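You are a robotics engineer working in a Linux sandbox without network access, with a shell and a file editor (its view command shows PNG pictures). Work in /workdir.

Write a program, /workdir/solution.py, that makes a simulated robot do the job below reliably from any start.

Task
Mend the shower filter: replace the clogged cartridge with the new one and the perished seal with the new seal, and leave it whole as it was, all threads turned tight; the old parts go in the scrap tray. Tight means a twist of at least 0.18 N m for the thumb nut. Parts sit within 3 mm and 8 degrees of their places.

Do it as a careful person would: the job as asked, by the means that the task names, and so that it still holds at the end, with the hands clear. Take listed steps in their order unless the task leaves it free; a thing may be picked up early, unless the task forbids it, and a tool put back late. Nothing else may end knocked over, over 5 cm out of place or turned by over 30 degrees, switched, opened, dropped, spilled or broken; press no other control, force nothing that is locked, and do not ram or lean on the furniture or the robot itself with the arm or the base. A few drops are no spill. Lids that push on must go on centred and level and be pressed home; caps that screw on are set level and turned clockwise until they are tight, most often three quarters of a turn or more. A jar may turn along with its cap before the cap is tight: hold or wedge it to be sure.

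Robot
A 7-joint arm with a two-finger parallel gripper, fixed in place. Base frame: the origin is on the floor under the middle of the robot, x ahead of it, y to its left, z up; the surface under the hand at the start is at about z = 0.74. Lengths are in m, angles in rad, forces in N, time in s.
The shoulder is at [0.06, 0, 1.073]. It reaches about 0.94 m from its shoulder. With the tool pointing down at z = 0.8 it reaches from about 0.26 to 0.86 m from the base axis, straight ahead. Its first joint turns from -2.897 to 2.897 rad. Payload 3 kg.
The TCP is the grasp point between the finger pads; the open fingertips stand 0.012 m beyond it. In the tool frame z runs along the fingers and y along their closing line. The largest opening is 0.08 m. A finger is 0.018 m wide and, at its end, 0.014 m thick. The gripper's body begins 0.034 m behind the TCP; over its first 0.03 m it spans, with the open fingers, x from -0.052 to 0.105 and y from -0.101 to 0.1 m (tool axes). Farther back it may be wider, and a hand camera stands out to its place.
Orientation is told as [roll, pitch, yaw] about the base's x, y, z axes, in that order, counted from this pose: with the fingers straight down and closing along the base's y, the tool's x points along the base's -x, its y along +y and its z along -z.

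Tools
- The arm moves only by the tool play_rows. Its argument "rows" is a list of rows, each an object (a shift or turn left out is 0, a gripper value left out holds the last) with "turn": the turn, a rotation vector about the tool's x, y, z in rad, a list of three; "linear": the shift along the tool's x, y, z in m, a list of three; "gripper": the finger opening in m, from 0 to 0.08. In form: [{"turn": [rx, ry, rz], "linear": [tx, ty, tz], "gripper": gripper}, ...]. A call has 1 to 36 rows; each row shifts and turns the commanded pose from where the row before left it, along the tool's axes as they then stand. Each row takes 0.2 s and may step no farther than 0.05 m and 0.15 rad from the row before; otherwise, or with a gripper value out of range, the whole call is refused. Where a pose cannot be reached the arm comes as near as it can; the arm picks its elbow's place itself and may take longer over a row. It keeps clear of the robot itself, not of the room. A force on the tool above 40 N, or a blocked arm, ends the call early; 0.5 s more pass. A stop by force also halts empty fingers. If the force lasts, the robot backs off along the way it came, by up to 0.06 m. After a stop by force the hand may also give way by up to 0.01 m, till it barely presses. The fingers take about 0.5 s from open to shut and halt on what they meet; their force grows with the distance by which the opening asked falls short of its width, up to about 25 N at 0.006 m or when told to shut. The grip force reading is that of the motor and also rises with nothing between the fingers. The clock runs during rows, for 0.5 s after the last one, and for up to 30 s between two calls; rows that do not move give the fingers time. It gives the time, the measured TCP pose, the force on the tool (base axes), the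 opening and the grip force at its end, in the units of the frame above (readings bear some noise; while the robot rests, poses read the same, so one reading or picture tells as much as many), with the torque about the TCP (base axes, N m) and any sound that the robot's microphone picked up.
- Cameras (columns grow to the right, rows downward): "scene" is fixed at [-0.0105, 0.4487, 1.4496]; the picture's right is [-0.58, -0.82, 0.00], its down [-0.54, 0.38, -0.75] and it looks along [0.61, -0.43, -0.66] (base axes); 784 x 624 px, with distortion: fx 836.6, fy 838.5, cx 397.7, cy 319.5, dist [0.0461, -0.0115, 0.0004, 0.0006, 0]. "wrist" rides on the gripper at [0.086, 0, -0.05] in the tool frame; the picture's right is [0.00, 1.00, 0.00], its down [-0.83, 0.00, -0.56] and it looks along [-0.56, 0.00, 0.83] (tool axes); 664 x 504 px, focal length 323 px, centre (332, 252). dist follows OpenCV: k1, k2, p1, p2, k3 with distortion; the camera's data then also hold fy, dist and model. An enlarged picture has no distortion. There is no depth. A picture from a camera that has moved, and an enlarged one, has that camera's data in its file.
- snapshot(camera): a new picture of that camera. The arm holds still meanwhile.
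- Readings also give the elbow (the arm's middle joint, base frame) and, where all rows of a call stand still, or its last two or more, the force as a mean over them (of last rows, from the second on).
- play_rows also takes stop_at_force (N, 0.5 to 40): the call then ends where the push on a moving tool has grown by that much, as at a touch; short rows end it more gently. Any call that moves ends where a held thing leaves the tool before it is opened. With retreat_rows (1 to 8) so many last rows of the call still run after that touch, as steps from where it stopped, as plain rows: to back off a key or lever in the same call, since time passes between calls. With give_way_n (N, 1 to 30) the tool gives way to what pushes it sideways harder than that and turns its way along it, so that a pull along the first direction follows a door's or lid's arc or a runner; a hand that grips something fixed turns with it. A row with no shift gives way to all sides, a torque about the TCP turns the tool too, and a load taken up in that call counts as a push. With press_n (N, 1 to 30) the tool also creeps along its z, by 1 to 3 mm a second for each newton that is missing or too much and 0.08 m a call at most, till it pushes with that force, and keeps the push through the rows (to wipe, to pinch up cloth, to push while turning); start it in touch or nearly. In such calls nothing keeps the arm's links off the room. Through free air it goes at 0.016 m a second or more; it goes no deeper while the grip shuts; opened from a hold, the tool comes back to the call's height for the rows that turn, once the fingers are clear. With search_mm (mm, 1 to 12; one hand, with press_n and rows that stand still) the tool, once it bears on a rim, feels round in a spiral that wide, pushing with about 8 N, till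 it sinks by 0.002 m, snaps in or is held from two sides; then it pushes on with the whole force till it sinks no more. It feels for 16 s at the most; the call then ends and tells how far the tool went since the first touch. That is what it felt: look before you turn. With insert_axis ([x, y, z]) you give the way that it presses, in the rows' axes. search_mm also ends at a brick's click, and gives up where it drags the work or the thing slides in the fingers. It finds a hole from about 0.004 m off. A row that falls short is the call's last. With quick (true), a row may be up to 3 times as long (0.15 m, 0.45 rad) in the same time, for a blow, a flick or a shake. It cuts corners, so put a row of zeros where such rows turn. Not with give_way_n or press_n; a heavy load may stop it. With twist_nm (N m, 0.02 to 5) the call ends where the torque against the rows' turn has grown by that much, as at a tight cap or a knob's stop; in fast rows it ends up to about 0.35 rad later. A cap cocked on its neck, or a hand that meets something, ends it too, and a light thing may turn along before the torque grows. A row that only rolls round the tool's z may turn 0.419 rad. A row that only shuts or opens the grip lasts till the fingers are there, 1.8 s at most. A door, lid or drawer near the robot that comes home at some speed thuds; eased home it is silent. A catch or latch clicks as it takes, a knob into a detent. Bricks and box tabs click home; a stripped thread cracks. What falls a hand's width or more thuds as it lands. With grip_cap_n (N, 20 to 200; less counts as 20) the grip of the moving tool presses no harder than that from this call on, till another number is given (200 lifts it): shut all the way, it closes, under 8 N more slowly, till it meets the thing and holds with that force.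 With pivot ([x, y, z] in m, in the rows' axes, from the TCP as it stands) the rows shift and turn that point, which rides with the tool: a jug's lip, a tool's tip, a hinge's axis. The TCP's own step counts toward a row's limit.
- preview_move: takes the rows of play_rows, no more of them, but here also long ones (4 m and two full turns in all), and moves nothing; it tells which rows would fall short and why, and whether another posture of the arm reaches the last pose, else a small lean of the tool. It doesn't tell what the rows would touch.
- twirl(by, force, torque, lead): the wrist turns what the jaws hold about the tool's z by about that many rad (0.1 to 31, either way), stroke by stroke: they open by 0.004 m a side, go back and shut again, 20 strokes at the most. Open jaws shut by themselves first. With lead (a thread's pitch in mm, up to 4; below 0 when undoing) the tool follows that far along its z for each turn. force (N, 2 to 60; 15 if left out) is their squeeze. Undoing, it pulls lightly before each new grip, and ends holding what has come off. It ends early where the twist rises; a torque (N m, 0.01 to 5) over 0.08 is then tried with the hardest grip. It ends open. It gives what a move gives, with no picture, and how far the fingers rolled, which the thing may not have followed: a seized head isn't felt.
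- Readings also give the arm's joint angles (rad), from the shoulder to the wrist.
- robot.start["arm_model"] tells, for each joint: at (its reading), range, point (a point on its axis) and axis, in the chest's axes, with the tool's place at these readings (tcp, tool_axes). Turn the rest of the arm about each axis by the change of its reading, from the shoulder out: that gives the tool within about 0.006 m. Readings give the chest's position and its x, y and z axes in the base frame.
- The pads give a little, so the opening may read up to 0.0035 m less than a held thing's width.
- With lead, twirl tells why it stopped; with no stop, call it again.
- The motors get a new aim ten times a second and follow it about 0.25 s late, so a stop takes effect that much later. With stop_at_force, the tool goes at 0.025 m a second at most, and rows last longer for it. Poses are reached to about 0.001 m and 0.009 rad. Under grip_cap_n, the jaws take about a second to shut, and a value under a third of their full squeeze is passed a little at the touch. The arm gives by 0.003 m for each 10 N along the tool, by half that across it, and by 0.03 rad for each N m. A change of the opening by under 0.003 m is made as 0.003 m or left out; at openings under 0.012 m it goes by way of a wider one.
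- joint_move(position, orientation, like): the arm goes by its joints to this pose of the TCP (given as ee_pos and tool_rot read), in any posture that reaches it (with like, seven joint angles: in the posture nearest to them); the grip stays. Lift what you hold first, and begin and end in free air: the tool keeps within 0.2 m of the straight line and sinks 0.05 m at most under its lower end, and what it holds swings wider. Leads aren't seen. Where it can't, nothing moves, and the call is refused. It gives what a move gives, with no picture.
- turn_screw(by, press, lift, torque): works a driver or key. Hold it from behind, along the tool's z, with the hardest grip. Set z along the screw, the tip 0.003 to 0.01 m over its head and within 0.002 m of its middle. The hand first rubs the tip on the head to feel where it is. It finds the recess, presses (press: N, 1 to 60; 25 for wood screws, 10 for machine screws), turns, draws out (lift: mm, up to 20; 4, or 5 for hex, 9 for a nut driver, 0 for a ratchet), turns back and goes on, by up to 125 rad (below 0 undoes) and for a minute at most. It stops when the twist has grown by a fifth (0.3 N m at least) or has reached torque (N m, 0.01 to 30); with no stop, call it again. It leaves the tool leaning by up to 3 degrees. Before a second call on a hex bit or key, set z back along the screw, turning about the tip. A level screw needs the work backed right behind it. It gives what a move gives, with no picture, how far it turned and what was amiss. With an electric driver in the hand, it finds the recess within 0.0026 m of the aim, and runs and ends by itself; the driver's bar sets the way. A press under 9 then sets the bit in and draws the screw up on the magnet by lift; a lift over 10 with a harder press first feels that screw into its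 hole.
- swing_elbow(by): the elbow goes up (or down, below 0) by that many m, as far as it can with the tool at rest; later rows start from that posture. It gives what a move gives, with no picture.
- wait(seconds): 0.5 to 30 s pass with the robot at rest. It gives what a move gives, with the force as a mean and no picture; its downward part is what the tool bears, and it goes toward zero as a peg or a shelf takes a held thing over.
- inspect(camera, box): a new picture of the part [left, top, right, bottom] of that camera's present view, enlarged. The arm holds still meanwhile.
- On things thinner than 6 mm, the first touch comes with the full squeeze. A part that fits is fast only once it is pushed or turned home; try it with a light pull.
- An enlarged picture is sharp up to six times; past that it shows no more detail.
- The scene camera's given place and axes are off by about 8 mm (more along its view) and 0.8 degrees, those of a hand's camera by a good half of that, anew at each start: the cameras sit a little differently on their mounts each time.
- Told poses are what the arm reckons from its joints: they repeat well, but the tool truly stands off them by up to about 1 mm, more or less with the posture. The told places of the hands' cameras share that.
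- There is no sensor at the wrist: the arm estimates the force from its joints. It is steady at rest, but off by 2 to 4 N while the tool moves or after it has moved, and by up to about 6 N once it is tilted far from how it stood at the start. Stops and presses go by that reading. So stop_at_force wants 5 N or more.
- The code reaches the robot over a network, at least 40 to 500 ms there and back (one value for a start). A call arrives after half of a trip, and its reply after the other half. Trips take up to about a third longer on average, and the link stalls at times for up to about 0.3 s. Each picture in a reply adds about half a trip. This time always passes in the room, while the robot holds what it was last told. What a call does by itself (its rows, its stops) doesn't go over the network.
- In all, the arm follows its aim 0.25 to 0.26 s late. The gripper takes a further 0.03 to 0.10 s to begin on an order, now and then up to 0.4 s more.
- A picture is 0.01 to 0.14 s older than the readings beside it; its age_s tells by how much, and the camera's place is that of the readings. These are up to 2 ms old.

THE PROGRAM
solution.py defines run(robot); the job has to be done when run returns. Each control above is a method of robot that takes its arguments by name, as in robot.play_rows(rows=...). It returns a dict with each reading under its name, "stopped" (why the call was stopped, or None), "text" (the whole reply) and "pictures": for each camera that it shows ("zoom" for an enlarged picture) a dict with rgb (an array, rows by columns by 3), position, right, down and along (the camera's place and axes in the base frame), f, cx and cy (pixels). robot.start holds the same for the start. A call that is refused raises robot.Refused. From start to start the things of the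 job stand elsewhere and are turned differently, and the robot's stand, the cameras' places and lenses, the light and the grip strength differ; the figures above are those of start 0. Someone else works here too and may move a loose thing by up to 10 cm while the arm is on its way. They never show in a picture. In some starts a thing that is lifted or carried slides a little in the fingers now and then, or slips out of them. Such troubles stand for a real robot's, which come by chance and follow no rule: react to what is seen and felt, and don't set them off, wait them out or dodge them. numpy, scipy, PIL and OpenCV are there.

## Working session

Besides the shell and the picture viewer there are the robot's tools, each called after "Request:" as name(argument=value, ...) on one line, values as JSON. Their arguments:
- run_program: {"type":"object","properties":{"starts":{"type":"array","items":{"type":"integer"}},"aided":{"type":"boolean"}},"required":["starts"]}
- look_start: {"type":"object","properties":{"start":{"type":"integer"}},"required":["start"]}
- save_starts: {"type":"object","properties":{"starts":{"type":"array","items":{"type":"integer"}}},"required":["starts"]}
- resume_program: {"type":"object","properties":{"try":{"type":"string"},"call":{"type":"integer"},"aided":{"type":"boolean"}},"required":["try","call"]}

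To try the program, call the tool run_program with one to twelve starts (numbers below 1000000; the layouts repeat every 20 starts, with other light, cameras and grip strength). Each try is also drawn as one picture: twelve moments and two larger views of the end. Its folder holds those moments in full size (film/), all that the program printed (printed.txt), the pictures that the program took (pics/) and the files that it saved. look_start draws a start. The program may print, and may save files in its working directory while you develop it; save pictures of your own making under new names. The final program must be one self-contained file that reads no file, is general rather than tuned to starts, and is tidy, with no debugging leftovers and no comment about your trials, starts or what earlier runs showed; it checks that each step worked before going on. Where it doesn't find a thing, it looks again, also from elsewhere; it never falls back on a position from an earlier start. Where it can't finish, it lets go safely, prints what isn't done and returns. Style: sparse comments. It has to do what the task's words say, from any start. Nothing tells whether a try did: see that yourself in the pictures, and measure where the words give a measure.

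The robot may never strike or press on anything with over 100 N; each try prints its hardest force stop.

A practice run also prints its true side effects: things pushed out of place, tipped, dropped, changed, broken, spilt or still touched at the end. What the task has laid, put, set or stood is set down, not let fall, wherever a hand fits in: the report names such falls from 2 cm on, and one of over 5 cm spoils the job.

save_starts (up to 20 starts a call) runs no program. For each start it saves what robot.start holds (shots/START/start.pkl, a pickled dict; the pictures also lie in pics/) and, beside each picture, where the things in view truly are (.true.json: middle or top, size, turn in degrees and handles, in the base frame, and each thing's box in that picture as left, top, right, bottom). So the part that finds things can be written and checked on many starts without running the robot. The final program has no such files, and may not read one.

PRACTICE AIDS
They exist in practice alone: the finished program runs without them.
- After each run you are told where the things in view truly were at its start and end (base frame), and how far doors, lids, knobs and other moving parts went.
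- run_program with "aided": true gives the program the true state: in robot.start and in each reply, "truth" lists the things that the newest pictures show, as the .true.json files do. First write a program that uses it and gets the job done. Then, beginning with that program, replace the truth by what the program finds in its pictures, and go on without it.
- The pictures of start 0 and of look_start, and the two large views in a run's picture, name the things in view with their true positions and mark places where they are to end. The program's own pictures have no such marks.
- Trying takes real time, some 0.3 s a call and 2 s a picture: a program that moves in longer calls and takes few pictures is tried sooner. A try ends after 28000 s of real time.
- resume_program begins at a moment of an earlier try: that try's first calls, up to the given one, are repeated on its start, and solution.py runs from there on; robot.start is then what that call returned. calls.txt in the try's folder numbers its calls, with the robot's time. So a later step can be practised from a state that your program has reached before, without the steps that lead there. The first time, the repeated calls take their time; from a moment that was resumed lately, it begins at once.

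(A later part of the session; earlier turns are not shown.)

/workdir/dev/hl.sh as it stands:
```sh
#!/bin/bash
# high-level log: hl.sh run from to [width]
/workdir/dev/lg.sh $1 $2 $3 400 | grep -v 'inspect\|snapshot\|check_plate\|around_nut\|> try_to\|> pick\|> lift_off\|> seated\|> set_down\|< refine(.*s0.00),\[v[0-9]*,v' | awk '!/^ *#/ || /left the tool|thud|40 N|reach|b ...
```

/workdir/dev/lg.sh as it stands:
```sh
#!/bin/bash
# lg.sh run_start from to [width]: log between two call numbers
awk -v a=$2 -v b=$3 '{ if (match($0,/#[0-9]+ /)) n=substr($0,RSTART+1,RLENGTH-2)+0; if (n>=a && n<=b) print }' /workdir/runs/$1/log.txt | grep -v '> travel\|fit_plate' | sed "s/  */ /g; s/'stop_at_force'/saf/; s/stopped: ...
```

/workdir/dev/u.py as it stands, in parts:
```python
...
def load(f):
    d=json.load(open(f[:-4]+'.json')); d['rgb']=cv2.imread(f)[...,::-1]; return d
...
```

```bash
cd /workdir; dev/lg.sh 017_start3 203 290 190 | grep -v 'inspect\|snapshot' | head -90; dev/hl.sh 017_start3 1055 1100 220 | head -40
```

```text
 #206 2r t=344.4 p=[0.6663,0.08,0.9393] r=[0.002,0.003,0.12] F=[-2.3,-1.0,-0.4] Tz=-0.02 o=0.0799 g=0.0
 #207 17r t=348.4 p=[0.7359,-0.1566,0.8047] r=[0.002,0.0,-1.206] F=[-3.3,0.3,2.2] Tz=-0.09 o=0.038 g=0.1
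 < refine(new seal,P([ 0.7344 -0.1562 0.749 ] ax[0. 0. 1.] s0.57),[v208]) = P([ 0.7316 -0.1556 0.7494] ax[0. 0. 1.] s1.00) TRUE [0.73,-0.156,0.748] yaw-91.0 tilt0 [0.744,0.753] @208
 #209 2r t=349.6 p=[0.7313,-0.1549,0.8022] r=[0.002,0.0,-1.206] F=[-1.2,0.9,1.0] Tz=-0.07 o=0.038 g=0.0
 #210 9r {saf: 6.0} t=352.0 p=[0.7313,-0.1552,0.7572] r=[0.002,0.0,-1.208] F=[-1.5,0.3,2.5] Tz=-0.15 o=0.038 g=0.1
 < refine(new seal,P([ 0.7316 -0.1556 0.7494] ax[0. 0. 1.] s1.00),[v211]) = P([ 0.7313 -0.1553 0.7495] ax[0. 0. 1.] s1.00) TRUE [0.73,-0.156,0.748] yaw-91.0 tilt0 [0.744,0.753] @211
 #212 2r t=353.4 p=[0.7314,-0.1549,0.7573] r=[0.002,0.0,-1.215] F=[-2.0,0.8,1.9] Tz=-0.12 o=0.0211 g=4.9
 #213 6r t=355.1 p=[0.731,-0.155,0.7773] r=[0.002,0.0,-1.215] F=[-2.1,0.9,1.3] Tz=-0.06 o=0.0211 g=5.0
 < try_to_pick = True 
 < check_grasp() = None in_hand P([-0.0004 0.0016 0.0076] ax[-0.01 0. -1. ] s0.95) world P([ 0.7326 -0.1548 0.7697] ax[ 0. -0.01 1. ] s0.00) TRUE [0.731,-0.156,0.769] yaw-91.0 tilt0 [0.764,0
 > mount(new seal)
 > lower_onto_rod(new seal,0.3000,0.0040)
 #215 27r t=361.4 p=[0.6662,0.0795,0.9219] r=[-0.005,0.002,0.422] F=[-1.7,-0.3,1.0] Tz=-0.09 o=0.0211 g=5.3
 < check_plate() = 0.0001 R([0.6664 0.0805] 100.3) TRUE [0.666,0.079,0.817] yaw-80.0 tilt0 [0.74,0.894] @216
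 < check_grasp() = None in_hand P([-0.0004 0.0003 0.0074] ax[-0.03 0. -1. ] s0.87) world P([0.6664 0.0799 0.9145] ax[0.03 0.02 1. ] s0.00) TRUE [0.667,0.079,0.913] yaw2.0 tilt0 [0.908,0.918]
 #218 3r t=362.9 p=[0.6655,0.0796,0.9142] r=[-0.003,0.002,0.422] F=[-1.5,0.7,2.6] Tz=0.05 o=0.0211 g=5.0
 #219 10r {saf: 5} t=365.4 p=[0.6661,0.0798,0.903] r=[-0.003,0.002,0.422] F=[-1.2,1.1,3.8] Tz=-0.09 o=0.0211 g=5.0 stopped in row 9: the force on the tool changed by as much as was asked; th
 #220 2r t=366.4 p=[0.6661,0.0798,0.903] r=[-0.003,0.002,0.422] F=[-1.0,1.0,0.8] Tz=-0.1 o=0.0211 g=5.2
 #221 4r {saf: 5} t=367.8 p=[0.6662,0.0798,0.9029] r=[-0.003,0.002,0.422] F=[-1.6,0.8,2.9] Tz=-0.1 o=0.0218 g=7.6 stopped in row 4: the force on the tool changed by as much as was asked; the
 #222 16r {'press_n': 9} t=371.6 p=[0.6662,0.0795,0.8986] r=[0.006,0.003,-1.081] F=[-3.3,0.6,8.6] Tz=-0.07 o=0.0218 g=12.0
 #223 8r t=373.8 p=[0.6663,0.0799,0.9201] r=[0.003,0.004,-1.078] F=[-1.2,1.0,0.4] Tz=-0.11 o=0.0218 g=12.2
 #224 18r t=378.0 p=[0.6662,0.0802,0.9227] r=[-0.005,0.004,0.418] F=[-3.5,-0.1,1.7] Tz=-0.06 o=0.0218 g=12.5
 < check_plate() = 0.0004 R([0.6663 0.0801] 100.4) TRUE [0.666,0.079,0.817] yaw-80.0 tilt0 [0.74,0.894] @225
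 < check_grasp() = None in_hand P([-0.0004 -0.0004 0.0075] ax[-0.02 0. -1. ] s1.00) world P([0.6667 0.08 0.9152] ax[0.02 0.02 1. ] s0.00) TRUE [0.667,0.08,0.914] yaw2.0 tilt1 [0.909,0.919] @
 #227 3r t=379.6 p=[0.6659,0.0805,0.9147] r=[-0.005,0.004,0.416] F=[-1.5,0.0,1.7] Tz=-0.13 o=0.0218 g=12.3
 #228 11r {saf: 5} t=382.4 p=[0.6659,0.0803,0.903] r=[-0.005,0.004,0.416] F=[-0.8,1.5,1.5] Tz=-0.1 o=0.0218 g=12.3 stopped in row 11: the force on the tool changed by as much as was asked; t
 #229 2r t=383.4 p=[0.6659,0.0803,0.903] r=[-0.005,0.004,0.416] F=[-1.1,1.7,-1.1] Tz=-0.1 o=0.0218 g=12.5
 #230 4r {saf: 5} t=384.7 p=[0.6659,0.0802,0.903] r=[0.0,-0.002,0.424] F=[-1.5,0.9,1.4] Tz=-0.16 o=0.0218 g=12.1 stopped in row 4: the force on the tool changed by as much as was asked; the 
 #231 16r {'press_n': 9} t=388.5 p=[0.666,0.0806,0.8984] r=[0.004,0.002,-1.079] F=[-4.2,0.6,7.7] Tz=-0.09 o=0.0218 g=12.1
 #232 8r t=390.7 p=[0.6657,0.0805,0.9191] r=[0.002,0.002,-1.077] F=[-3.9,0.8,-0.5] Tz=-0.19 o=0.0218 g=12.1
 #233 18r t=394.9 p=[0.6656,0.0802,0.9221] r=[-0.002,0.004,0.42] F=[-1.9,-0.1,0.4] Tz=0.01 o=0.0218 g=12.3
 < check_plate() = 0.0000 R([0.6663 0.0801] 100.4) TRUE [0.666,0.079,0.817] yaw-80.0 tilt0 [0.74,0.894] @234
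 < check_grasp() = None in_hand P([-0.0004 -0.0006 0.0074] ax[-0.02 0. -1. ] s1.00) world P([0.6662 0.0798 0.9147] ax[0.02 0.02 1. ] s0.00) TRUE [0.666,0.08,0.913] yaw2.0 tilt0 [0.909,0.918]
 #236 3r t=396.4 p=[0.6673,0.0809,0.914] r=[0.005,-0.002,0.419] F=[-1.2,-0.6,1.6] Tz=0.1 o=0.0218 g=12.5
 #237 10r {saf: 5} t=398.5 p=[0.6668,0.0804,0.9063] r=[0.005,-0.002,0.419] F=[-1.3,-0.5,1.6] Tz=0.02 o=0.0218 g=12.3 stopped in row 8: the force on the tool changed by as much as was asked; 
 #238 2r t=399.6 p=[0.667,0.0806,0.9072] r=[0.003,-0.002,0.419] F=[-1.5,-0.2,1.6] Tz=-0.02 o=0.0218 g=12.5
 #239 6r {saf: 5} t=401.1 p=[0.667,0.0806,0.9063] r=[0.005,-0.002,0.419] F=[-0.8,0.2,1.6] Tz=0.06 o=0.0218 g=12.0 stopped in row 4: the force on the tool changed by as much as was asked; the
 #240 16r {'press_n': 9} t=404.9 p=[0.6662,0.0798,0.9021] r=[0.004,-0.002,-1.077] F=[-7.9,0.5,8.3] Tz=-0.07 o=0.0218 g=12.0
 #241 8r t=407.1 p=[0.6675,0.0806,0.9202] r=[0.003,-0.002,-1.075] F=[-1.7,0.6,1.0] Tz=-0.01 o=0.0218 g=12.0
 #242 18r t=411.2 p=[0.6655,0.08,0.9209] r=[0.0,0.0,0.412] F=[-2.1,-0.1,2.4] Tz=-0.04 o=0.0218 g=12.1
 < check_plate() = 0.0000 R([0.6663 0.0801] 100.4) TRUE [0.666,0.079,0.817] yaw-80.0 tilt0 [0.74,0.894] @243
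 < check_grasp() = None in_hand P([-0.0004 -0.0002 0.0075] ax[-0.03 0. -1. ] s1.00) world P([0.6659 0.08 0.9134] ax[0.02 0.01 1. ] s0.00) TRUE [0.666,0.079,0.912] yaw1.0 tilt1 [0.907,0.917] 
 #245 3r t=412.7 p=[0.6661,0.0812,0.9135] r=[0.0,0.0,0.412] F=[-2.0,1.6,3.0] Tz=-0.07 o=0.0218 g=12.4
 #246 10r {saf: 5} t=414.9 p=[0.666,0.081,0.9057] r=[0.0,0.0,0.421] F=[-1.7,1.0,4.0] Tz=-0.05 o=0.0218 g=12.2 stopped in row 8: the force on the tool changed by as much as was asked; the com
 #247 2r t=415.9 p=[0.666,0.0809,0.9071] r=[0.0,0.0,0.421] F=[-1.2,1.0,2.7] Tz=-0.01 o=0.0218 g=12.2
 #248 6r {saf: 5} t=417.3 p=[0.666,0.0809,0.9056] r=[0.0,0.0,0.421] F=[-2.6,0.7,3.2] Tz=-0.04 o=0.0218 g=11.8 stopped in row 4: the force on the tool changed by as much as was asked; the com
 #249 16r {'press_n': 9} t=421.1 p=[0.6664,0.0805,0.9005] r=[0.002,0.0,-1.082] F=[-5.6,-1.1,7.8] Tz=-0.11 o=0.0218 g=12.3
 #250 8r t=423.3 p=[0.6663,0.0813,0.9199] r=[0.0,0.0,-1.08] F=[-0.4,0.4,0.1] Tz=-0.09 o=0.0218 g=12.1
 #251 18r t=427.5 p=[0.6656,0.0801,0.9228] r=[-0.005,0.002,0.413] F=[-2.6,1.3,1.6] Tz=-0.12 o=0.0218 g=12.7
 < check_plate() = 0.0001 R([0.6665 0.0801] 100.4) TRUE [0.666,0.079,0.817] yaw-80.0 tilt0 [0.74,0.894] @252
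 < check_grasp() = None in_hand P([-0.0004 -0.0002 0.0091] ax[-0.04 0. -1. ] s1.00) world P([0.6661 0.08 0.9137] ax[0.03 0.02 1. ] s0.00) TRUE [0.666,0.08,0.912] yaw1.0 tilt1 [0.907,0.917] @
 #254 3r t=429.0 p=[0.6643,0.0813,0.9165] r=[0.0,-0.035,0.421] F=[-2.0,1.3,2.9] Tz=0.0 o=0.0218 g=12.8
 #255 11r {saf: 5} t=431.1 p=[0.6655,0.0814,0.9083] r=[0.0,-0.035,0.421] F=[-2.0,1.0,3.2] Tz=-0.11 o=0.0218 g=12.5 stopped in row 7: the force on the tool changed by as much as was asked; th
 #256 2r t=432.0 p=[0.6653,0.0814,0.9094] r=[0.0,-0.035,0.421] F=[-2.0,1.1,2.2] Tz=-0.12 o=0.0218 g=12.9
 #257 7r {saf: 5} t=433.5 p=[0.6656,0.0815,0.9081] r=[0.0,-0.035,0.421] F=[-2.3,0.9,2.6] Tz=-0.07 o=0.0218 g=12.5 stopped in row 5: the force on the tool changed by as much as was asked; the
 #258 16r {'press_n': 9} t=437.3 p=[0.6659,0.0806,0.9015] r=[0.033,-0.004,-1.084] F=[-5.7,-0.1,8.3] Tz=-0.14 o=0.0218 g=12.2
 #259 8r t=439.5 p=[0.6654,0.0818,0.9221] r=[0.033,-0.002,-1.08] F=[-2.7,0.9,-1.3] Tz=-0.2 o=0.0218 g=12.5
 #260 18r t=443.7 p=[0.6655,0.0795,0.9233] r=[-0.002,-0.04,0.414] F=[-2.8,1.1,1.2] Tz=0.06 o=0.0218 g=12.6
 < check_plate() = 0.0001 R([0.6664 0.0802] 100.4) TRUE [0.666,0.079,0.817] yaw-80.0 tilt0 [0.74,0.894] @261
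 < check_grasp() = None in_hand P([-0.0004 -0.0002 0.0093] ax[-0.04 0. -1. ] s1.00) world P([0.6663 0.0796 0.914 ] ax[0. 0. 1.] s0.00) TRUE [0.666,0.079,0.913] yaw1.0 tilt1 [0.908,0.917] @26
 #263 3r t=445.2 p=[0.664,0.0801,0.9156] r=[-0.002,-0.04,0.421] F=[-3.1,1.1,1.2] Tz=0.03 o=0.0218 g=12.5
 #264 10r {saf: 5} t=447.7 p=[0.6644,0.0798,0.9047] r=[-0.002,-0.049,0.421] F=[-1.8,0.2,2.8] Tz=-0.02 o=0.0218 g=12.4 stopped in row 10: the force on the tool changed by as much as was asked
 #265 2r t=448.7 p=[0.6644,0.0798,0.9047] r=[-0.002,-0.047,0.421] F=[-2.4,0.2,0.7] Tz=-0.02 o=0.0218 g=12.4
 #266 4r {saf: 5} t=450.3 p=[0.6644,0.0798,0.9046] r=[-0.003,-0.052,0.421] F=[-3.0,-0.1,2.9] Tz=-0.08 o=0.0218 g=12.4 stopped in row 4: the force on the tool changed by as much as was asked;
 #267 16r {'press_n': 9} t=454.1 p=[0.6646,0.0802,0.8986] r=[0.044,-0.002,-1.08] F=[-1.1,0.4,6.6] Tz=0.02 o=0.0218 g=12.3
 #268 9r t=456.5 p=[0.6643,0.08,0.9217] r=[0.042,0.0,-1.081] F=[-3.6,0.7,-1.1] Tz=-0.37 o=0.0218 g=12.6
 #269 18r t=460.7 p=[0.6655,0.0803,0.9246] r=[-0.002,-0.047,0.417] F=[-1.4,0.4,-0.9] Tz=-0.12 o=0.0218 g=12.4
 < check_plate() = 0.0002 R([0.6663 0.08 ] 100.3) TRUE [0.666,0.079,0.817] yaw-80.0 tilt0 [0.74,0.894] @270
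 < check_grasp() = None in_hand P([-0.0004 -0.0004 0.0093] ax[-0.03 0. -1. ] s1.00) world P([0.6664 0.0802 0.9153] ax[-0.01 -0. 1. ] s0.00) TRUE [0.666,0.08,0.914] yaw1.0 tilt1 [0.909,0.919]
 #272 3r t=462.2 p=[0.665,0.079,0.9163] r=[-0.002,-0.033,0.415] F=[-2.1,-0.5,3.2] Tz=-0.09 o=0.0218 g=12.0
 #273 11r {saf: 5} t=464.7 p=[0.664,0.079,0.906] r=[-0.002,-0.033,0.415] F=[-1.7,0.2,-0.2] Tz=-0.05 o=0.0218 g=12.4 stopped in row 9: the force on the tool changed by as much as was asked; t
 #274 2r t=465.6 p=[0.6641,0.0791,0.9071] r=[-0.002,-0.035,0.415] F=[-2.8,0.0,-1.3] Tz=-0.03 o=0.0218 g=12.6
 #275 5r {saf: 5} t=467.5 p=[0.6656,0.0788,0.9051] r=[-0.002,-0.035,0.424] F=[-2.2,-0.7,1.4] Tz=-0.05 o=0.0218 g=12.0 stopped in row 5: the force on the tool changed by as much as was asked;
 #276 2r t=468.5 p=[0.6648,0.0787,0.905] r=[-0.002,-0.037,0.426] F=[1.4,0.7,-1.4] Tz=-0.11 o=0.0218 g=12.4
 #277 4r {saf: 5} t=470.0 p=[0.6648,0.0787,0.9049] r=[-0.002,-0.035,0.424] F=[-1.6,-0.4,1.0] Tz=-0.13 o=0.0218 g=12.6 stopped in row 4: the force on the tool changed by as much as was asked;
 #278 16r {'press_n': 9} t=473.8 p=[0.6654,0.079,0.8991] r=[0.035,-0.003,-1.08] F=[-2.5,1.2,6.4] Tz=0.01 o=0.0218 g=12.6
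 #279 9r t=476.2 p=[0.6647,0.0783,0.9205] r=[0.033,-0.002,-1.08] F=[-1.9,0.2,0.7] Tz=-0.07 o=0.0218 g=12.8
 #280 18r t=480.4 p=[0.6654,0.08,0.9243] r=[-0.002,-0.033,0.417] F=[-0.6,0.4,2.6] Tz=-0.11 o=0.0218 g=12.8
 < check_plate() = 0.0002 R([0.6664 0.0802] 100.4) TRUE [0.666,0.079,0.817] yaw-80.0 tilt0 [0.74,0.894] @281
 < check_grasp() = None in_hand P([-0.0004 -0.0002 0.0093] ax[-0.04 0. -1. ] s1.00) world P([0.6661 0.0801 0.915 ] ax[0.01 0.01 1. ] s0.00) TRUE [0.666,0.08,0.914] yaw2.0 tilt1 [0.909,0.918]
 #283 3r t=481.9 p=[0.6665,0.0784,0.9165] r=[0.006,-0.04,0.424] F=[-3.1,-1.0,1.0] Tz=-0.02 o=0.0218 g=12.0
 #284 11r {saf: 5} t=484.3 p=[0.6655,0.0789,0.9072] r=[0.006,-0.04,0.424] F=[-1.6,-0.1,0.7] Tz=0.15 o=0.0218 g=12.1 stopped in row 9: the force on the tool changed by as much as was asked; t
 #285 2r t=485.3 p=[0.6655,0.079,0.9073] r=[0.0,-0.042,0.417] F=[-3.0,0.0,-1.5] Tz=0.12 o=0.0218 g=12.5
 #286 6r {saf: 5} t=486.6 p=[0.6655,0.079,0.9073] r=[0.0,-0.044,0.417] F=[-1.3,-0.4,0.5] Tz=0.12 o=0.0218 g=12.7 stopped in row 4: the force on the tool changed by as much as was asked; the 
 #287 16r {'press_n': 9} t=490.5 p=[0.6659,0.0795,0.9022] r=[0.038,-0.011,-1.082] F=[-7.6,0.9,6.9] Tz=-0.17 o=0.0218 g=12.5
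 #288 8r t=492.7 p=[0.6666,0.0788,0.9211] r=[0.04,-0.012,-1.082] F=[-2.3,0.4,-1.2] Tz=-0.25 o=0.0218 g=12.1
 #289 18r t=496.9 p=[0.6653,0.0807,0.9239] r=[0.003,-0.043,0.416] F=[-1.7,-0.3,0.1] Tz=-0.05 o=0.0218 g=12.8
 < check_plate() = 0.0002 R([0.6666 0.0801] 100.4) TRUE [0.666,0.079,0.817] yaw-80.0 tilt0 [0.74,0.894] @290
 < refine(new seal,P([ 0.53 -0.0452 0.7454] [0. 0. 1.] s1.00),[v1055]) = P([ 0.53 -0.0448 0.7454] [0. 0. 1.] s1.00) TRUE [0.529,-0.046,0.744] tilt0 @1055
 < try_to_pick = True 
 grasp in_hand P([-0. 0.0001 0.0092] [-0.01 0. -1. ] s1.00)  TRUE [0.529,-0.046,0.765] tilt0 @1058
 > mount(new seal)
 > lower_onto_rod(new seal,0.3000,0.0040)
 #1059 23r t=1862.6 p=[0.623,0.0428,0.9068] r=[0.002,0.004,0.265] F=[-3.4,-0.4,1.0] Tz=-0.18 o=0.0198 g=0.1 heard: thud stopped in row 17: the held thing left the tool; the commanded pose is now the measured one
 ! travel Dropped()
 ! lower_onto_rod Dropped()
 ! mount Dropped()
 > recover(new seal)
 > search(new seal,[0.6229 0.0429 0.8976])
 < candidates(new seal,v1063) = [P([1.1815 0.3761 0.7525] [0.38 0.92 0. ] s0.76),P([0.5105 0.2403 0.745 ] [0. 0. 1.] s0.20)] TRUE [0.514,0.239,0.751] tilt90 @1063
 > examine(new seal,[1.1815 0.3761 0.7525])
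 ! examine ValueError('max() iterable argument is empty')
 ! search ValueError('max() iterable argument is empty')
 ! recover ValueError('max() iterable argument is empty')
! bring ValueError('max() iterable argument is empty')
Traceback (most recent call last):
 File "solution.py",line 1313,in bring
 if deliver(part):
 ~~~~~~~^^^^^^
 File "solution.py",line 1486,in wrapped
 r = fn(*a,**k)
 File "solution.py",line 1298,in mount
 if not self.lower_onto_rod(part,0.3,4 * MM):
 ~~~~~~~~~~~~~~~~~~~^^^^^^^^^^^^^^^^^^^
 File "solution.py",line 1486,in wrapped
 r = fn(*a,**k)
 File "solution.py",line 1275,in lower_onto_rod
 self.travel(*place(above + 0.008))
 ~~~~~~~~~~~^^^^^^^^^^^^^^^^^^^^^^^
 File "solution.py",line 1486,in wrapped
 r = fn(*a,**k)
 File "solution.py",line 1086,in travel
 if arm.follow(np.vstack([path,end]),0.07 if self.held else 0.16,opening=opening):
 ~~~~~~~~~~^^^^^^^^^^^^^^^^^^^^^^^^^^^^^^^^^^^^^^^^^^^^^^^^^^^^^^^^^^^^^^^^^^^^^^
 File "solution.py",line 601,in follow
 if self.play(rows[first:first + 36],**({saf: touch} if touch else {})):
 ~~~~~~~~~^^^^^^^^^^^^^^^^^^^^^^^^^^^^^^^^^^^^^^^^^^^^^^^^^^^^^^^^^^^^^^^^^^^^^^^
 File "solution.py",line 572,in play
```

```bash
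cd /workdir; sed -n 215,224p runs/017_start3/calls.txt | cut -c1-160; cat > solution.py <<'EOF'
def run(robot):
    def show(tag, r):
        print(tag, r['time'], r['ee_pos'], r['force'], r['opening'], r['grip_force'], (r['stopped'] or '')[:30])
    show('s', robot.start)
    for i in range(8):
        r = robot.play_rows(rows=[{'linear': [0, 0, 0.0015]}] * 2 + [{}, {}])
        show(i, r)
        if r['force'][2] > 28: break
    r = robot.snapshot(camera='wrist')
    print([(t['name'], t['centre']) for t in r['truth'] if 'new seal' in t['name']])
    r = robot.play_rows(rows=[{'gripper': 0.04}, {}, {}])
    show('o', r)
    r = robot.snapshot(camera='wrist')
    print([(t['name'], t['centre']) for t in r['truth'] if 'new seal' in t['name']])
EOF
```

```text
215 361.4 s play_rows
216 361.5 s snapshot
217 361.6 s inspect
218 362.9 s play_rows
219 365.4 s play_rows
220 366.4 s play_rows
221 367.8 s play_rows
222 371.6 s play_rows
223 373.8 s play_rows
224 378.0 s play_rows
```

Request:
resume_program(try="017_start3", call=220, aided=true)

```text
start 3: the program ran to its end; ended at 379 s after 11 calls; force stops 0; side effects: none; picture: runs/018_start3/film.png
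truly, at the start (base frame, m): filter head middle [0.661, 0.08, 0.817], turned -84.0 degrees; carbon block middle [0.661, 0.08, 0.811], turned -84.0 degrees; new cartridge middle [0.731, -0.086, 0.762], turned -91.0 degrees; filter cover middle [0.661, 0.08, 0.828], turned -84.0 degrees; new seal middle [0.73, -0.156, 0.748], turned -91.0 degrees; thumb nut middle [0.661, 0.08, 0.89], turned -84.0 degrees; clogged cartridge middle [0.661, 0.08, 0.847], turned -84.0 degrees; perished seal middle [0.661, 0.08, 0.875], turned -84.0 degrees; scrap top [0.71, 0.322, 0.744], turned -116.0 degrees; scrap tray middle [0.71, 0.322, 0.754], turned -116.0 degrees
truly, at the end (base frame, m): filter head middle [0.666, 0.079, 0.817], turned -80.0 degrees; carbon block middle [0.666, 0.08, 0.811], turned -80.0 degrees; new cartridge middle [0.666, 0.08, 0.847], turned -77.0 degrees; filter cover middle [0.665, 0.08, 0.828], turned -64.0 degrees; new seal middle [0.666, 0.079, 0.878], turned 2.0 degrees; thumb nut middle [0.515, 0.075, 0.75], turned -5.0 degrees; clogged cartridge middle [0.728, 0.356, 0.762], turned -61.0 degrees; perished seal middle [0.706, 0.314, 0.748], turned -86.0 degrees; scrap top [0.71, 0.322, 0.744], turned -116.0 degrees; filter tray middle [0.731, -0.116, 0.745], turned -91.0 degrees; scrap tray middle [0.71, 0.322, 0.754], turned -116.0 degrees; filter leaflet middle [1.089, 0.146, 0.873], turned -90.0 degrees
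s 366.2 [0.6663, 0.0801, 0.9049] [-1.5, 0.1, -1.3] 0.0211 4.7 
0 367.6 [0.6663, 0.0801, 0.9049] [-2.6, 0.1, 3.8] 0.0211 4.7 
1 368.9 [0.6664, 0.0804, 0.904] [-3.8, -0.5, 7.5] 0.0208 4.1 
2 370.3 [0.6668, 0.0801, 0.9017] [-2.9, 0.1, 9.1] 0.0218 8.5 
3 371.7 [0.6666, 0.0802, 0.8992] [-2.3, -2.0, 11.6] 0.0218 12.2 
4 373.1 [0.6666, 0.08, 0.8971] [-2.7, -2.8, 12.1] 0.0218 13.0 
5 374.5 [0.6665, 0.0799, 0.8936] [-2.5, -0.9, 11.5] 0.0218 11.8 
6 375.9 [0.6663, 0.0796, 0.8902] [-1.5, -1.9, 11.6] 0.0218 12.3 
7 377.3 [0.6665, 0.08, 0.8867] [-3.0, -0.6, 12.9] 0.0218 12.1 
[('new seal', [0.666, 0.079, 0.878])]
o 379.3 [0.6665, 0.08, 0.8867] [-1.9, -1.0, 3.6] 0.0399 0.1 
[('new seal', [0.666, 0.079, 0.878])]
```

```bash
cd /workdir; cat > solution.py <<'EOF'
def run(robot):
    def show(tag, r):
        print(tag, r['time'], r['ee_pos'], r['force'], r['opening'], r['grip_force'], (r['stopped'] or '')[:30])
    def true():
        r = robot.snapshot(camera='wrist')
        print([(t['name'], t['centre'], t['tilt']) for t in r['truth'] if 'new seal' in t['name']])
    show('s', robot.start)
    r = robot.play_rows(rows=[{'linear': [0, 0, 0.0015]}] * 8 + [{}, {}])
    show('in', r)
    true()
    r = robot.play_rows(rows=[{'gripper': 0.04}, {}, {}])
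    show('o', r)
    true()
    r = robot.play_rows(rows=[{'linear': [0, 0, -0.004]}] * 3 + [{'gripper': 0.013}, {}, {}])
    show('o', r)
    for i in range(9):
        r = robot.play_rows(rows=[{'linear': [0, 0, 0.0015]}] * 2 + [{}, {}])
        show(i, r)
        if r['force'][2] > 25: break
    true()
    r = robot.play_rows(rows=[{'linear': [0, 0, -0.01]}] * 4)
    true()
EOF
```

```text
(no output)
```

Request:
resume_program(try="017_start3", call=220, aided=true)

```text
start 3: the program ran to its end; ended at 388 s after 17 calls; force stops 0; side effects: wf seal is still touched; picture: runs/019_start3/film.png
truly, at the start (base frame, m): filter head middle [0.661, 0.08, 0.817], turned -84.0 degrees; carbon block middle [0.661, 0.08, 0.811], turned -84.0 degrees; new cartridge middle [0.731, -0.086, 0.762], turned -91.0 degrees; filter cover middle [0.661, 0.08, 0.828], turned -84.0 degrees; new seal middle [0.73, -0.156, 0.748], turned -91.0 degrees; thumb nut middle [0.661, 0.08, 0.89], turned -84.0 degrees; clogged cartridge middle [0.661, 0.08, 0.847], turned -84.0 degrees; perished seal middle [0.661, 0.08, 0.875], turned -84.0 degrees; scrap top [0.71, 0.322, 0.744], turned -116.0 degrees; scrap tray middle [0.71, 0.322, 0.754], turned -116.0 degrees
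truly, at the end (base frame, m): filter head middle [0.666, 0.079, 0.817], turned -80.0 degrees; carbon block middle [0.666, 0.08, 0.811], turned -80.0 degrees; new cartridge middle [0.666, 0.08, 0.847], turned -77.0 degrees; filter cover middle [0.666, 0.08, 0.828], turned -64.0 degrees; new seal middle [0.667, 0.08, 0.907], turned 2.0 degrees; thumb nut middle [0.515, 0.075, 0.75], turned -5.0 degrees; clogged cartridge middle [0.728, 0.356, 0.762], turned -61.0 degrees; perished seal middle [0.706, 0.314, 0.748], turned -86.0 degrees; scrap top [0.71, 0.322, 0.744], turned -116.0 degrees; filter tray middle [0.731, -0.116, 0.745], turned -91.0 degrees; scrap tray middle [0.71, 0.322, 0.754], turned -116.0 degrees; filter leaflet middle [1.089, 0.146, 0.873], turned -90.0 degrees
s 366.2 [0.6663, 0.0801, 0.9049] [-1.5, 0.1, -1.3] 0.0211 4.7 
in 368.9 [0.6665, 0.0801, 0.8995] [-2.7, 2.6, 8.5] 0.0221 12.1 
[('new seal', [0.667, 0.079, 0.891], 1)]
o 370.9 [0.6665, 0.0801, 0.8995] [-1.9, 0.7, 0.5] 0.0399 0.0 
[('new seal', [0.667, 0.079, 0.891], 1)]
o 373.4 [0.6657, 0.0798, 0.9063] [-1.1, -0.7, -0.5] 0.0211 35.0 
0 374.8 [0.6657, 0.0798, 0.9063] [-3.2, -0.6, 5.2] 0.0211 34.6 
1 376.2 [0.6658, 0.0798, 0.906] [-5.5, -1.4, 10.4] 0.0211 35.4 
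2 377.6 [0.6658, 0.0799, 0.9035] [-4.9, -0.5, 13.1] 0.0211 35.2 
3 379.0 [0.6659, 0.0797, 0.9008] [-5.3, -0.7, 13.6] 0.0211 34.8 
4 380.4 [0.6662, 0.0797, 0.8981] [-6.1, -0.9, 13.5] 0.0211 34.5 
5 381.8 [0.6658, 0.08, 0.8968] [-7.6, -1.0, 17.0] 0.0211 34.8 
6 383.2 [0.6658, 0.0798, 0.8929] [-7.6, -1.2, 14.4] 0.0211 35.0 
7 384.6 [0.6659, 0.0796, 0.8912] [-10.0, -0.9, 18.4] 0.0211 34.8 
8 386.0 [0.666, 0.0796, 0.8911] [-12.4, -1.2, 23.7] 0.0211 34.9 
[('new seal', [0.667, 0.079, 0.876], 3)]
[('new seal', [0.667, 0.08, 0.907], 3)]
```

```bash
cd /workdir; for r in 010_start0 012_start3 014_start2 014_start3; do echo $r; grep -A2 '> lift_off_rod' runs/$r/log.txt | grep -v '^--' | sed 's/  */ /g' | grep 'lift_off\|saf\|stop_at' | cut -c1-170; done; grep -n -i 'seal' shots/3/pics/000_scene.true.json | head; python3 - <<'EOF'
import json
for t in json.load(open('/workdir/shots/3/pics/000_scene.true.json'))['things']:
    if 'seal' in t['name']: print(t)
EOF
```

```text
010_start0
012_start3
 > lift_off_rod(perished seal)
 #99 8r {'stop_at_force': 8} t=180.5 p=[0.6624, 0.081, 0.8907] r=[0.002, -0.002, 0.124] F=[-4.1, -0.8, 3.4] Tz=-0.11 o=0.0231 stopped in row 3: the force on the tool chan
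 > lift_off_rod(cover)
 #117 25r {'stop_at_force': 8} t=215.7 p=[0.663, 0.081, 0.9854] r=[-0.002, 0.004, 0.129] F=[-2.1, 2.0, 0.3] Tz=-0.24 o=0.0581
 > lift_off_rod(clogged cartridge)
 #134 16r {'stop_at_force': 8} t=243.0 p=[0.6627, 0.0814, 0.9414] r=[-0.002, 0.004, 0.122] F=[-0.5, 0.5, -1.4] Tz=-0.14 o=0.0432
014_start2
 > lift_off_rod(perished seal)
 #98 8r {'stop_at_force': 8} t=198.6 p=[0.7964, 0.1471, 0.8908] r=[0.0, -0.004, 0.183] F=[-0.8, -0.3, 6.0] Tz=-0.05 o=0.022 g=37.0 stopped in row 3: the force on the tool
 > lift_off_rod(cover)
 #120 25r {'stop_at_force': 8} t=242.2 p=[0.7954, 0.1471, 0.9852] r=[-0.002, 0.002, 0.177] F=[0.3, 0.2, -1.1] Tz=-0.07 o=0.0573 g=36.9
 > lift_off_rod(clogged cartridge)
 #137 16r {'stop_at_force': 8} t=274.9 p=[0.7964, 0.1467, 0.9411] r=[-0.004, 0.0, 0.185] F=[-1.1, 0.4, -2.1] Tz=-0.06 o=0.0431 g=36.2
014_start3
 > lift_off_rod(perished seal)
 #98 8r {'stop_at_force': 8} t=169.4 p=[0.6663, 0.0807, 0.893] r=[-0.003, -0.001, 0.122] F=[-3.2, -0.1, 4.3] Tz=-0.26 o=0.0228 g=42.0 stopped in row 4: the force on the t
 > lift_off_rod(cover)
 #116 25r {'stop_at_force': 8} t=204.4 p=[0.6663, 0.0803, 0.9856] r=[-0.004, 0.0, 0.122] F=[-1.2, 1.5, 1.0] Tz=-0.28 o=0.0578 g=41.6
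 > lift_off_rod(clogged cartridge)
 #133 16r {'stop_at_force': 8} t=232.6 p=[0.6665, 0.0805, 0.9423] r=[-0.002, 0.0, 0.126] F=[-1.3, 0.3, 1.4] Tz=-0.05 o=0.0432 g=41.7
1:{"time_s": 0.0, "things": [{"name": "filter head", "centre": [0.661, 0.08, 0.817], "size": [0.15, 0.1, 0.154], "yaw": -84.0, "tilt": 0, "foot_top_z": [0.74, 0.894], "box": [324, 344, 425, 434]}, {"name": "carbon block", "centre": [0.661, 0.08, 0.811], "size": [0.044, 0.044, 0.036], "yaw": -84.0, "tilt": 0, "foot_top_z": [0.793, 0.829], "box": [357, 352, 388, 377]}, {"name": "new cartridge", "centre": [0.731, -0.086, 0.762], "size": [0.044, 0.044, 0.036], "yaw": -91.0, "tilt": 0, "foot_top_z": [0.744, 0.78], "box": [444, 435, 478, 475]}, {"name": "filter cover", "centre": [0.661, 0.08, 0.828], "size": [0.058, 0.058, 0.086], "yaw": -84.0, "tilt": 0, "foot_top_z": [0.785, 0.871], "box": [351, 318, 393, 384]}, {"name": "new seal", "centre": [0.73, -0.156, 0.748], "size": [0.024, 0.024, 0.009], "yaw": -91.0, "tilt": 0, "foot_top_z": [0.744, 0.753], "box": [471, 494, 489, 513]}, {"name": "thumb nut", "centre": [0.661, 0.08, 0.89], "size": [0.032, 0.032, 0.021], "yaw": -84.0, "tilt": 0, "foot_top_z": [0.88, 0.901], "box": [360, 311, 383, 337]}, {"name": "clogged cartridge", "centre": [0.661, 0.08, 0.847], "size": [0.044, 0.044, 0.036], "yaw": -84.0, "tilt": 0, "foot_top_z": [0.829, 0.865], "box": [357, 344, 388, 362]}, {"name": "perished seal", "centre": [0.661, 0.08, 0.875], "size": [0.024, 0.024, 0.009], "yaw": -84.0, "tilt": 0, "foot_top_z": [0.871, 0.88], "box": [364, 334, 380, 338]}, {"name": "scrap", "top": [0.71, 0.322, 0.744], "size": [0.154, 0.114], "yaw": -116.0}, {"name": "scrap tray", "centre": [0.71, 0.322, 0.754], "size": [0.16, 0.12, 0.028], "yaw": -116.0, "tilt": 0, "foot_top_z": [0.74, 0.768],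 "box": [311, 219, 394, 302]}]}
{'name': 'new seal', 'centre': [0.73, -0.156, 0.748], 'size': [0.024, 0.024, 0.009], 'yaw': -91.0, 'tilt': 0, 'foot_top_z': [0.744, 0.753], 'box': [471, 494, 489, 513]}
{'name': 'perished seal', 'centre': [0.661, 0.08, 0.875], 'size': [0.024, 0.024, 0.009], 'yaw': -84.0, 'tilt': 0, 'foot_top_z': [0.871, 0.88], 'box': [364, 334, 380, 338]}grep: runs/010_start0/log.txt: No such file or directory
```

```bash
cd /workdir; dev/lg.sh 014_start3 94 102 200 | grep '#'; echo; dev/lg.sh 014_start2 94 106 200 | grep '#'; echo; dev/lg.sh 012_start3 96 104 200 | grep '#'
```

```text
 #94 snapshot {'camera': 'wrist'}
 #95 2r t=164.3 p=[0.6663,0.0808,0.9309] r=[0.003,-0.004,0.122] F=[-0.8,0.5,1.9] Tz=-0.04 o=0.0383 g=0.1
 #96 10r {saf: 6.0} t=166.9 p=[0.6665,0.0808,0.8854] r=[0.003,-0.002,0.122] F=[-0.3,0.8,2.9] Tz=0.07 o=0.0383 g=0.0
 #97 2r t=168.1 p=[0.6665,0.0805,0.8857] r=[-0.003,0.0,0.12] F=[-0.7,0.3,3.5] Tz=0.05 o=0.0228 g=42.2
 #98 8r {saf: 8} t=169.4 p=[0.6663,0.0807,0.893] r=[-0.003,-0.001,0.122] F=[-3.2,-0.1,4.3] Tz=-0.26 o=0.0228 g=42.0 stopped in row 4: the force on the tool changed by as much as was asked; the command
 #99 2r t=170.4 p=[0.6668,0.0808,0.8926] r=[-0.003,-0.001,0.122] F=[-5.3,-1.3,7.7] Tz=-0.21 o=0.0228 g=42.1
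 #100 6r {saf: 8} t=172.3 p=[0.6668,0.08,0.9187] r=[-0.003,0.002,0.122] F=[-0.1,-0.7,1.5] Tz=-0.11 o=0.0228 g=42.1
 #101 inspect {'camera': 'wrist','box': [223,291,438,454]}
 #102 28r t=179.0 p=[0.7059,0.3149,0.8128] r=[0.0,-0.002,0.024] F=[-0.6,1.0,1.5] Tz=-0.1 o=0.0228 g=42.3

 #94 snapshot {'camera': 'wrist'}
 #95 2r t=193.0 p=[0.7955,0.1466,0.9293] r=[0.0,0.002,0.183] F=[-0.3,0.7,-0.2] Tz=-0.02 o=0.0384 g=0.2
 #96 10r {saf: 6.0} t=195.8 p=[0.796,0.147,0.8845] r=[0.0,0.002,0.183] F=[0.0,1.2,-0.5] Tz=0.02 o=0.0384 g=0.1
 #97 2r t=197.2 p=[0.7959,0.1471,0.8846] r=[0.0,0.002,0.183] F=[-0.4,1.0,-0.3] Tz=-0.01 o=0.022 g=37.0
 #98 8r {saf: 8} t=198.6 p=[0.7964,0.1471,0.8908] r=[0.0,-0.004,0.183] F=[-0.8,-0.3,6.0] Tz=-0.05 o=0.022 g=37.0 stopped in row 3: the force on the tool changed by as much as was asked; the commanded 
 #99 2r t=199.8 p=[0.7967,0.1472,0.8907] r=[0.002,-0.002,0.183] F=[-4.7,-0.7,8.0] Tz=-0.06 o=0.0217 g=37.0
 #100 7r {saf: 8} t=201.5 p=[0.7963,0.1469,0.8974] r=[0.0,-0.004,0.183] F=[-2.1,0.1,4.1] Tz=0.04 o=0.0217 g=36.8 stopped in row 5: the force on the tool changed by as much as was asked; the commanded 
 #101 2r t=202.7 p=[0.7963,0.1469,0.8974] r=[0.0,-0.004,0.183] F=[-3.0,-0.6,6.0] Tz=0.05 o=0.0217 g=37.6
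 #102 5r {saf: 8} t=204.3 p=[0.7962,0.1473,0.9029] r=[0.0,-0.002,0.183] F=[1.5,0.0,2.2] Tz=0.02 o=0.0217 g=37.5 stopped in row 4: the force on the tool changed by as much as was asked; the commanded p
 #103 2r t=205.5 p=[0.7963,0.1474,0.9027] r=[0.0,-0.004,0.183] F=[0.4,-0.9,4.5] Tz=0.03 o=0.0217 g=37.1
 #104 4r {saf: 8} t=207.1 p=[0.796,0.147,0.9161] r=[0.0,0.002,0.183] F=[0.0,0.2,-1.2] Tz=-0.02 o=0.0217 g=37.2
 #105 inspect {'camera': 'wrist','box': [225,291,441,454]}
 #106 27r t=214.1 p=[0.7155,0.354,0.8122] r=[-0.003,0.0,0.461] F=[0.6,1.3,-1.5] Tz=0.01 o=0.0214 g=37.6

 #96 2r t=175.5 p=[0.662,0.0816,0.9305] r=[0.002,0.002,0.126] F=[-2.0,0.0,0.5] Tz=-0.2 o=0.0376
 #97 10r {saf: 6.0} t=178.1 p=[0.662,0.0811,0.885] r=[0.002,0.004,0.126] F=[-2.4,1.1,2.9] Tz=-0.03 o=0.0376
 #98 2r t=179.3 p=[0.6619,0.0811,0.8849] r=[0.002,0.004,0.124] F=[-2.8,1.1,2.9] Tz=-0.05 o=0.0231
 #99 8r {saf: 8} t=180.5 p=[0.6624,0.081,0.8907] r=[0.002,-0.002,0.124] F=[-4.1,-0.8,3.4] Tz=-0.11 o=0.0231 stopped in row 3: the force on the tool changed by as much as was asked; the commanded pose 
 #100 2r t=181.5 p=[0.6624,0.081,0.8907] r=[0.002,-0.002,0.124] F=[-5.3,-0.9,6.3] Tz=-0.12 o=0.0231
 #101 7r {saf: 8} t=183.7 p=[0.6619,0.0813,0.9172] r=[0.002,0.003,0.126] F=[-1.1,2.1,0.6] Tz=-0.15 o=0.0231
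 #102 inspect {'camera': 'wrist','box': [223,294,439,458]}
 #103 28r t=190.3 p=[0.7062,0.3142,0.8138] r=[0.0,-0.004,0.016] F=[-2.9,1.1,1.3] Tz=-0.02 o=0.0231
 #104 snapshot {'camera': 'wrist'}
```

```bash
cd /workdir; sed -i 's/-0.004\]}\] \* 3/-0.004]}] * 5/' solution.py; sed -i 's/range(9)/range(12)/' solution.py; grep -n 'rows=' solution.py | head
```

```text
8:    r = robot.play_rows(rows=[{'linear': [0, 0, 0.0015]}] * 8 + [{}, {}])
11:    r = robot.play_rows(rows=[{'gripper': 0.04}, {}, {}])
14:    r = robot.play_rows(rows=[{'linear': [0, 0, -0.004]}] * 5 + [{'gripper': 0.013}, {}, {}])
17:        r = robot.play_rows(rows=[{'linear': [0, 0, 0.0015]}] * 2 + [{}, {}])
21:    r = robot.play_rows(rows=[{'linear': [0, 0, -0.01]}] * 4)
```

Request:
resume_program(try="017_start3", call=220, aided=true)

```text
start 3: the program ran to its end; ended at 390 s after 18 calls; force stops 0; side effects: none; picture: runs/020_start3/film.png
truly, at the start (base frame, m): filter head middle [0.661, 0.08, 0.817], turned -84.0 degrees; carbon block middle [0.661, 0.08, 0.811], turned -84.0 degrees; new cartridge middle [0.731, -0.086, 0.762], turned -91.0 degrees; filter cover middle [0.661, 0.08, 0.828], turned -84.0 degrees; new seal middle [0.73, -0.156, 0.748], turned -91.0 degrees; thumb nut middle [0.661, 0.08, 0.89], turned -84.0 degrees; clogged cartridge middle [0.661, 0.08, 0.847], turned -84.0 degrees; perished seal middle [0.661, 0.08, 0.875], turned -84.0 degrees; scrap top [0.71, 0.322, 0.744], turned -116.0 degrees; scrap tray middle [0.71, 0.322, 0.754], turned -116.0 degrees
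truly, at the end (base frame, m): filter head middle [0.666, 0.079, 0.817], turned -80.0 degrees; carbon block middle [0.666, 0.08, 0.811], turned -80.0 degrees; new cartridge middle [0.666, 0.08, 0.847], turned -77.0 degrees; filter cover middle [0.666, 0.08, 0.828], turned -64.0 degrees; new seal middle [0.667, 0.079, 0.882], turned 2.0 degrees; thumb nut middle [0.515, 0.075, 0.75], turned -5.0 degrees; clogged cartridge middle [0.728, 0.356, 0.762], turned -61.0 degrees; perished seal middle [0.706, 0.314, 0.748], turned -86.0 degrees; scrap top [0.71, 0.322, 0.744], turned -116.0 degrees; filter tray middle [0.731, -0.116, 0.745], turned -91.0 degrees; scrap tray middle [0.71, 0.322, 0.754], turned -116.0 degrees; filter leaflet middle [1.089, 0.146, 0.873], turned -90.0 degrees
s 366.2 [0.6663, 0.0801, 0.9049] [-1.5, 0.1, -1.3] 0.0211 4.7 
in 368.9 [0.6665, 0.0801, 0.8995] [-2.7, 2.6, 8.5] 0.0221 12.1 
[('new seal', [0.667, 0.079, 0.891], 1)]
o 370.9 [0.6665, 0.0801, 0.8995] [-1.9, 0.7, 0.5] 0.0399 0.0 
[('new seal', [0.667, 0.079, 0.891], 1)]
o 373.8 [0.6659, 0.08, 0.9146] [-0.7, -0.8, -1.1] 0.0129 0.0 
0 375.2 [0.666, 0.0802, 0.9113] [-0.3, -0.9, 1.8] 0.0129 0.1 
1 376.6 [0.6662, 0.0802, 0.9084] [-1.4, 0.1, 1.9] 0.0129 0.2 
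2 378.0 [0.6663, 0.0802, 0.9079] [-3.7, -0.4, 8.2] 0.0129 0.0 
3 379.4 [0.6661, 0.0801, 0.908] [-5.0, -0.3, 11.9] 0.0129 0.1 
4 380.8 [0.6663, 0.0801, 0.9051] [-5.5, 0.3, 13.4] 0.0129 0.1 
5 382.2 [0.6663, 0.0803, 0.9022] [-5.0, 0.3, 13.6] 0.0129 0.1 
6 383.6 [0.6663, 0.08, 0.8995] [-5.7, 0.2, 14.3] 0.0129 0.0 
7 385.0 [0.6662, 0.0802, 0.8988] [-7.4, 0.0, 17.9] 0.0129 0.0 
8 386.4 [0.6662, 0.0802, 0.8988] [-9.9, -0.4, 24.0] 0.0129 0.1 
9 387.8 [0.6662, 0.0802, 0.8988] [-12.2, -0.5, 29.7] 0.0129 0.0 
[('new seal', [0.667, 0.079, 0.882], 0)]
[('new seal', [0.667, 0.079, 0.882], 1)]
```

```bash
cd /workdir; ls runs/014_start3/pics | grep png | sed -n '1,200p' | tr '\n' ' '; ls runs/020_start3/pics runs/018_start3/pics| tail -20 | tr '\n' ' '
```

```text
000_scene.png 000_wrist.png 003_wrist.png 006_wrist.png 008_wrist.png 011_wrist.png 013_wrist.png 016_wrist.png 018_wrist.png 029_wrist.png 036_wrist.png 044_wrist.png 052_wrist.png 060_wrist.png 067_wrist.png 075_wrist.png 082_wrist.png 090_wrist.png 098_wrist.png 106_zoom.png 114_zoom.png 117_wrist.png 125_zoom.png 128_wrist.png 129_zoom.png 138_wrist.png 144_zoom.png 146_zoom.png 154_zoom.png 157_wrist.png 163_zoom.png 166_wrist.png 167_zoom.png 175_zoom.png 178_zoom.png 181_zoom.png 183_wrist.png 184_zoom.png 195_wrist.png 196_zoom.png 200_zoom.png 203_zoom.png 210_wrist.png 212_zoom.png 214_zoom.png 217_zoom.png 220_zoom.png 224_zoom.png 226_wrist.png 227_zoom.png 238_wrist.png 239_zoom.png 242_zoom.png 245_zoom.png 249_zoom.png 251_wrist.png 252_zoom.png 259_wrist.png 260_zoom.png 268_wrist.png 269_zoom.png 276_wrist.png 277_zoom.png 285_wrist.png 286_zoom.png 293_wrist.png 294_zoom.png 302_wrist.png 303_zoom.png 310_wrist.png 311_zoom.png 318_wrist.png 319_zoom.png 327_wrist.png 328_zoom.png 335_wrist.png 336_zoom.png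 343_wrist.png 344_zoom.png 352_wrist.png 353_zoom.png 360_wrist.png 361_zoom.png 370_zoom.png 377_zoom.png runs/018_start3/pics: 269_wrist.json 269_wrist.png 271_wrist.json 271_wrist.png  runs/020_start3/pics: 263_wrist.json 263_wrist.png 265_wrist.json 265_wrist.png 278_wrist.json 278_wrist.png 280_wrist.json 280_wrist.png 
```

```bash
cd /workdir; python3 - <<'EOF'
import cv2,numpy as np
fs=['014_start3/pics/125_zoom','014_start3/pics/239_zoom','014_start3/pics/227_zoom','014_start3/pics/242_zoom']
ims=[cv2.imread(f'runs/{f}.png') for f in fs]
ims=[cv2.resize(i,(664,504)) for i in ims]
cv2.imwrite('dev/m.png',np.vstack([np.hstack(ims[:2]),np.hstack(ims[2:])]))
EOF
```

```text
(no output)
```

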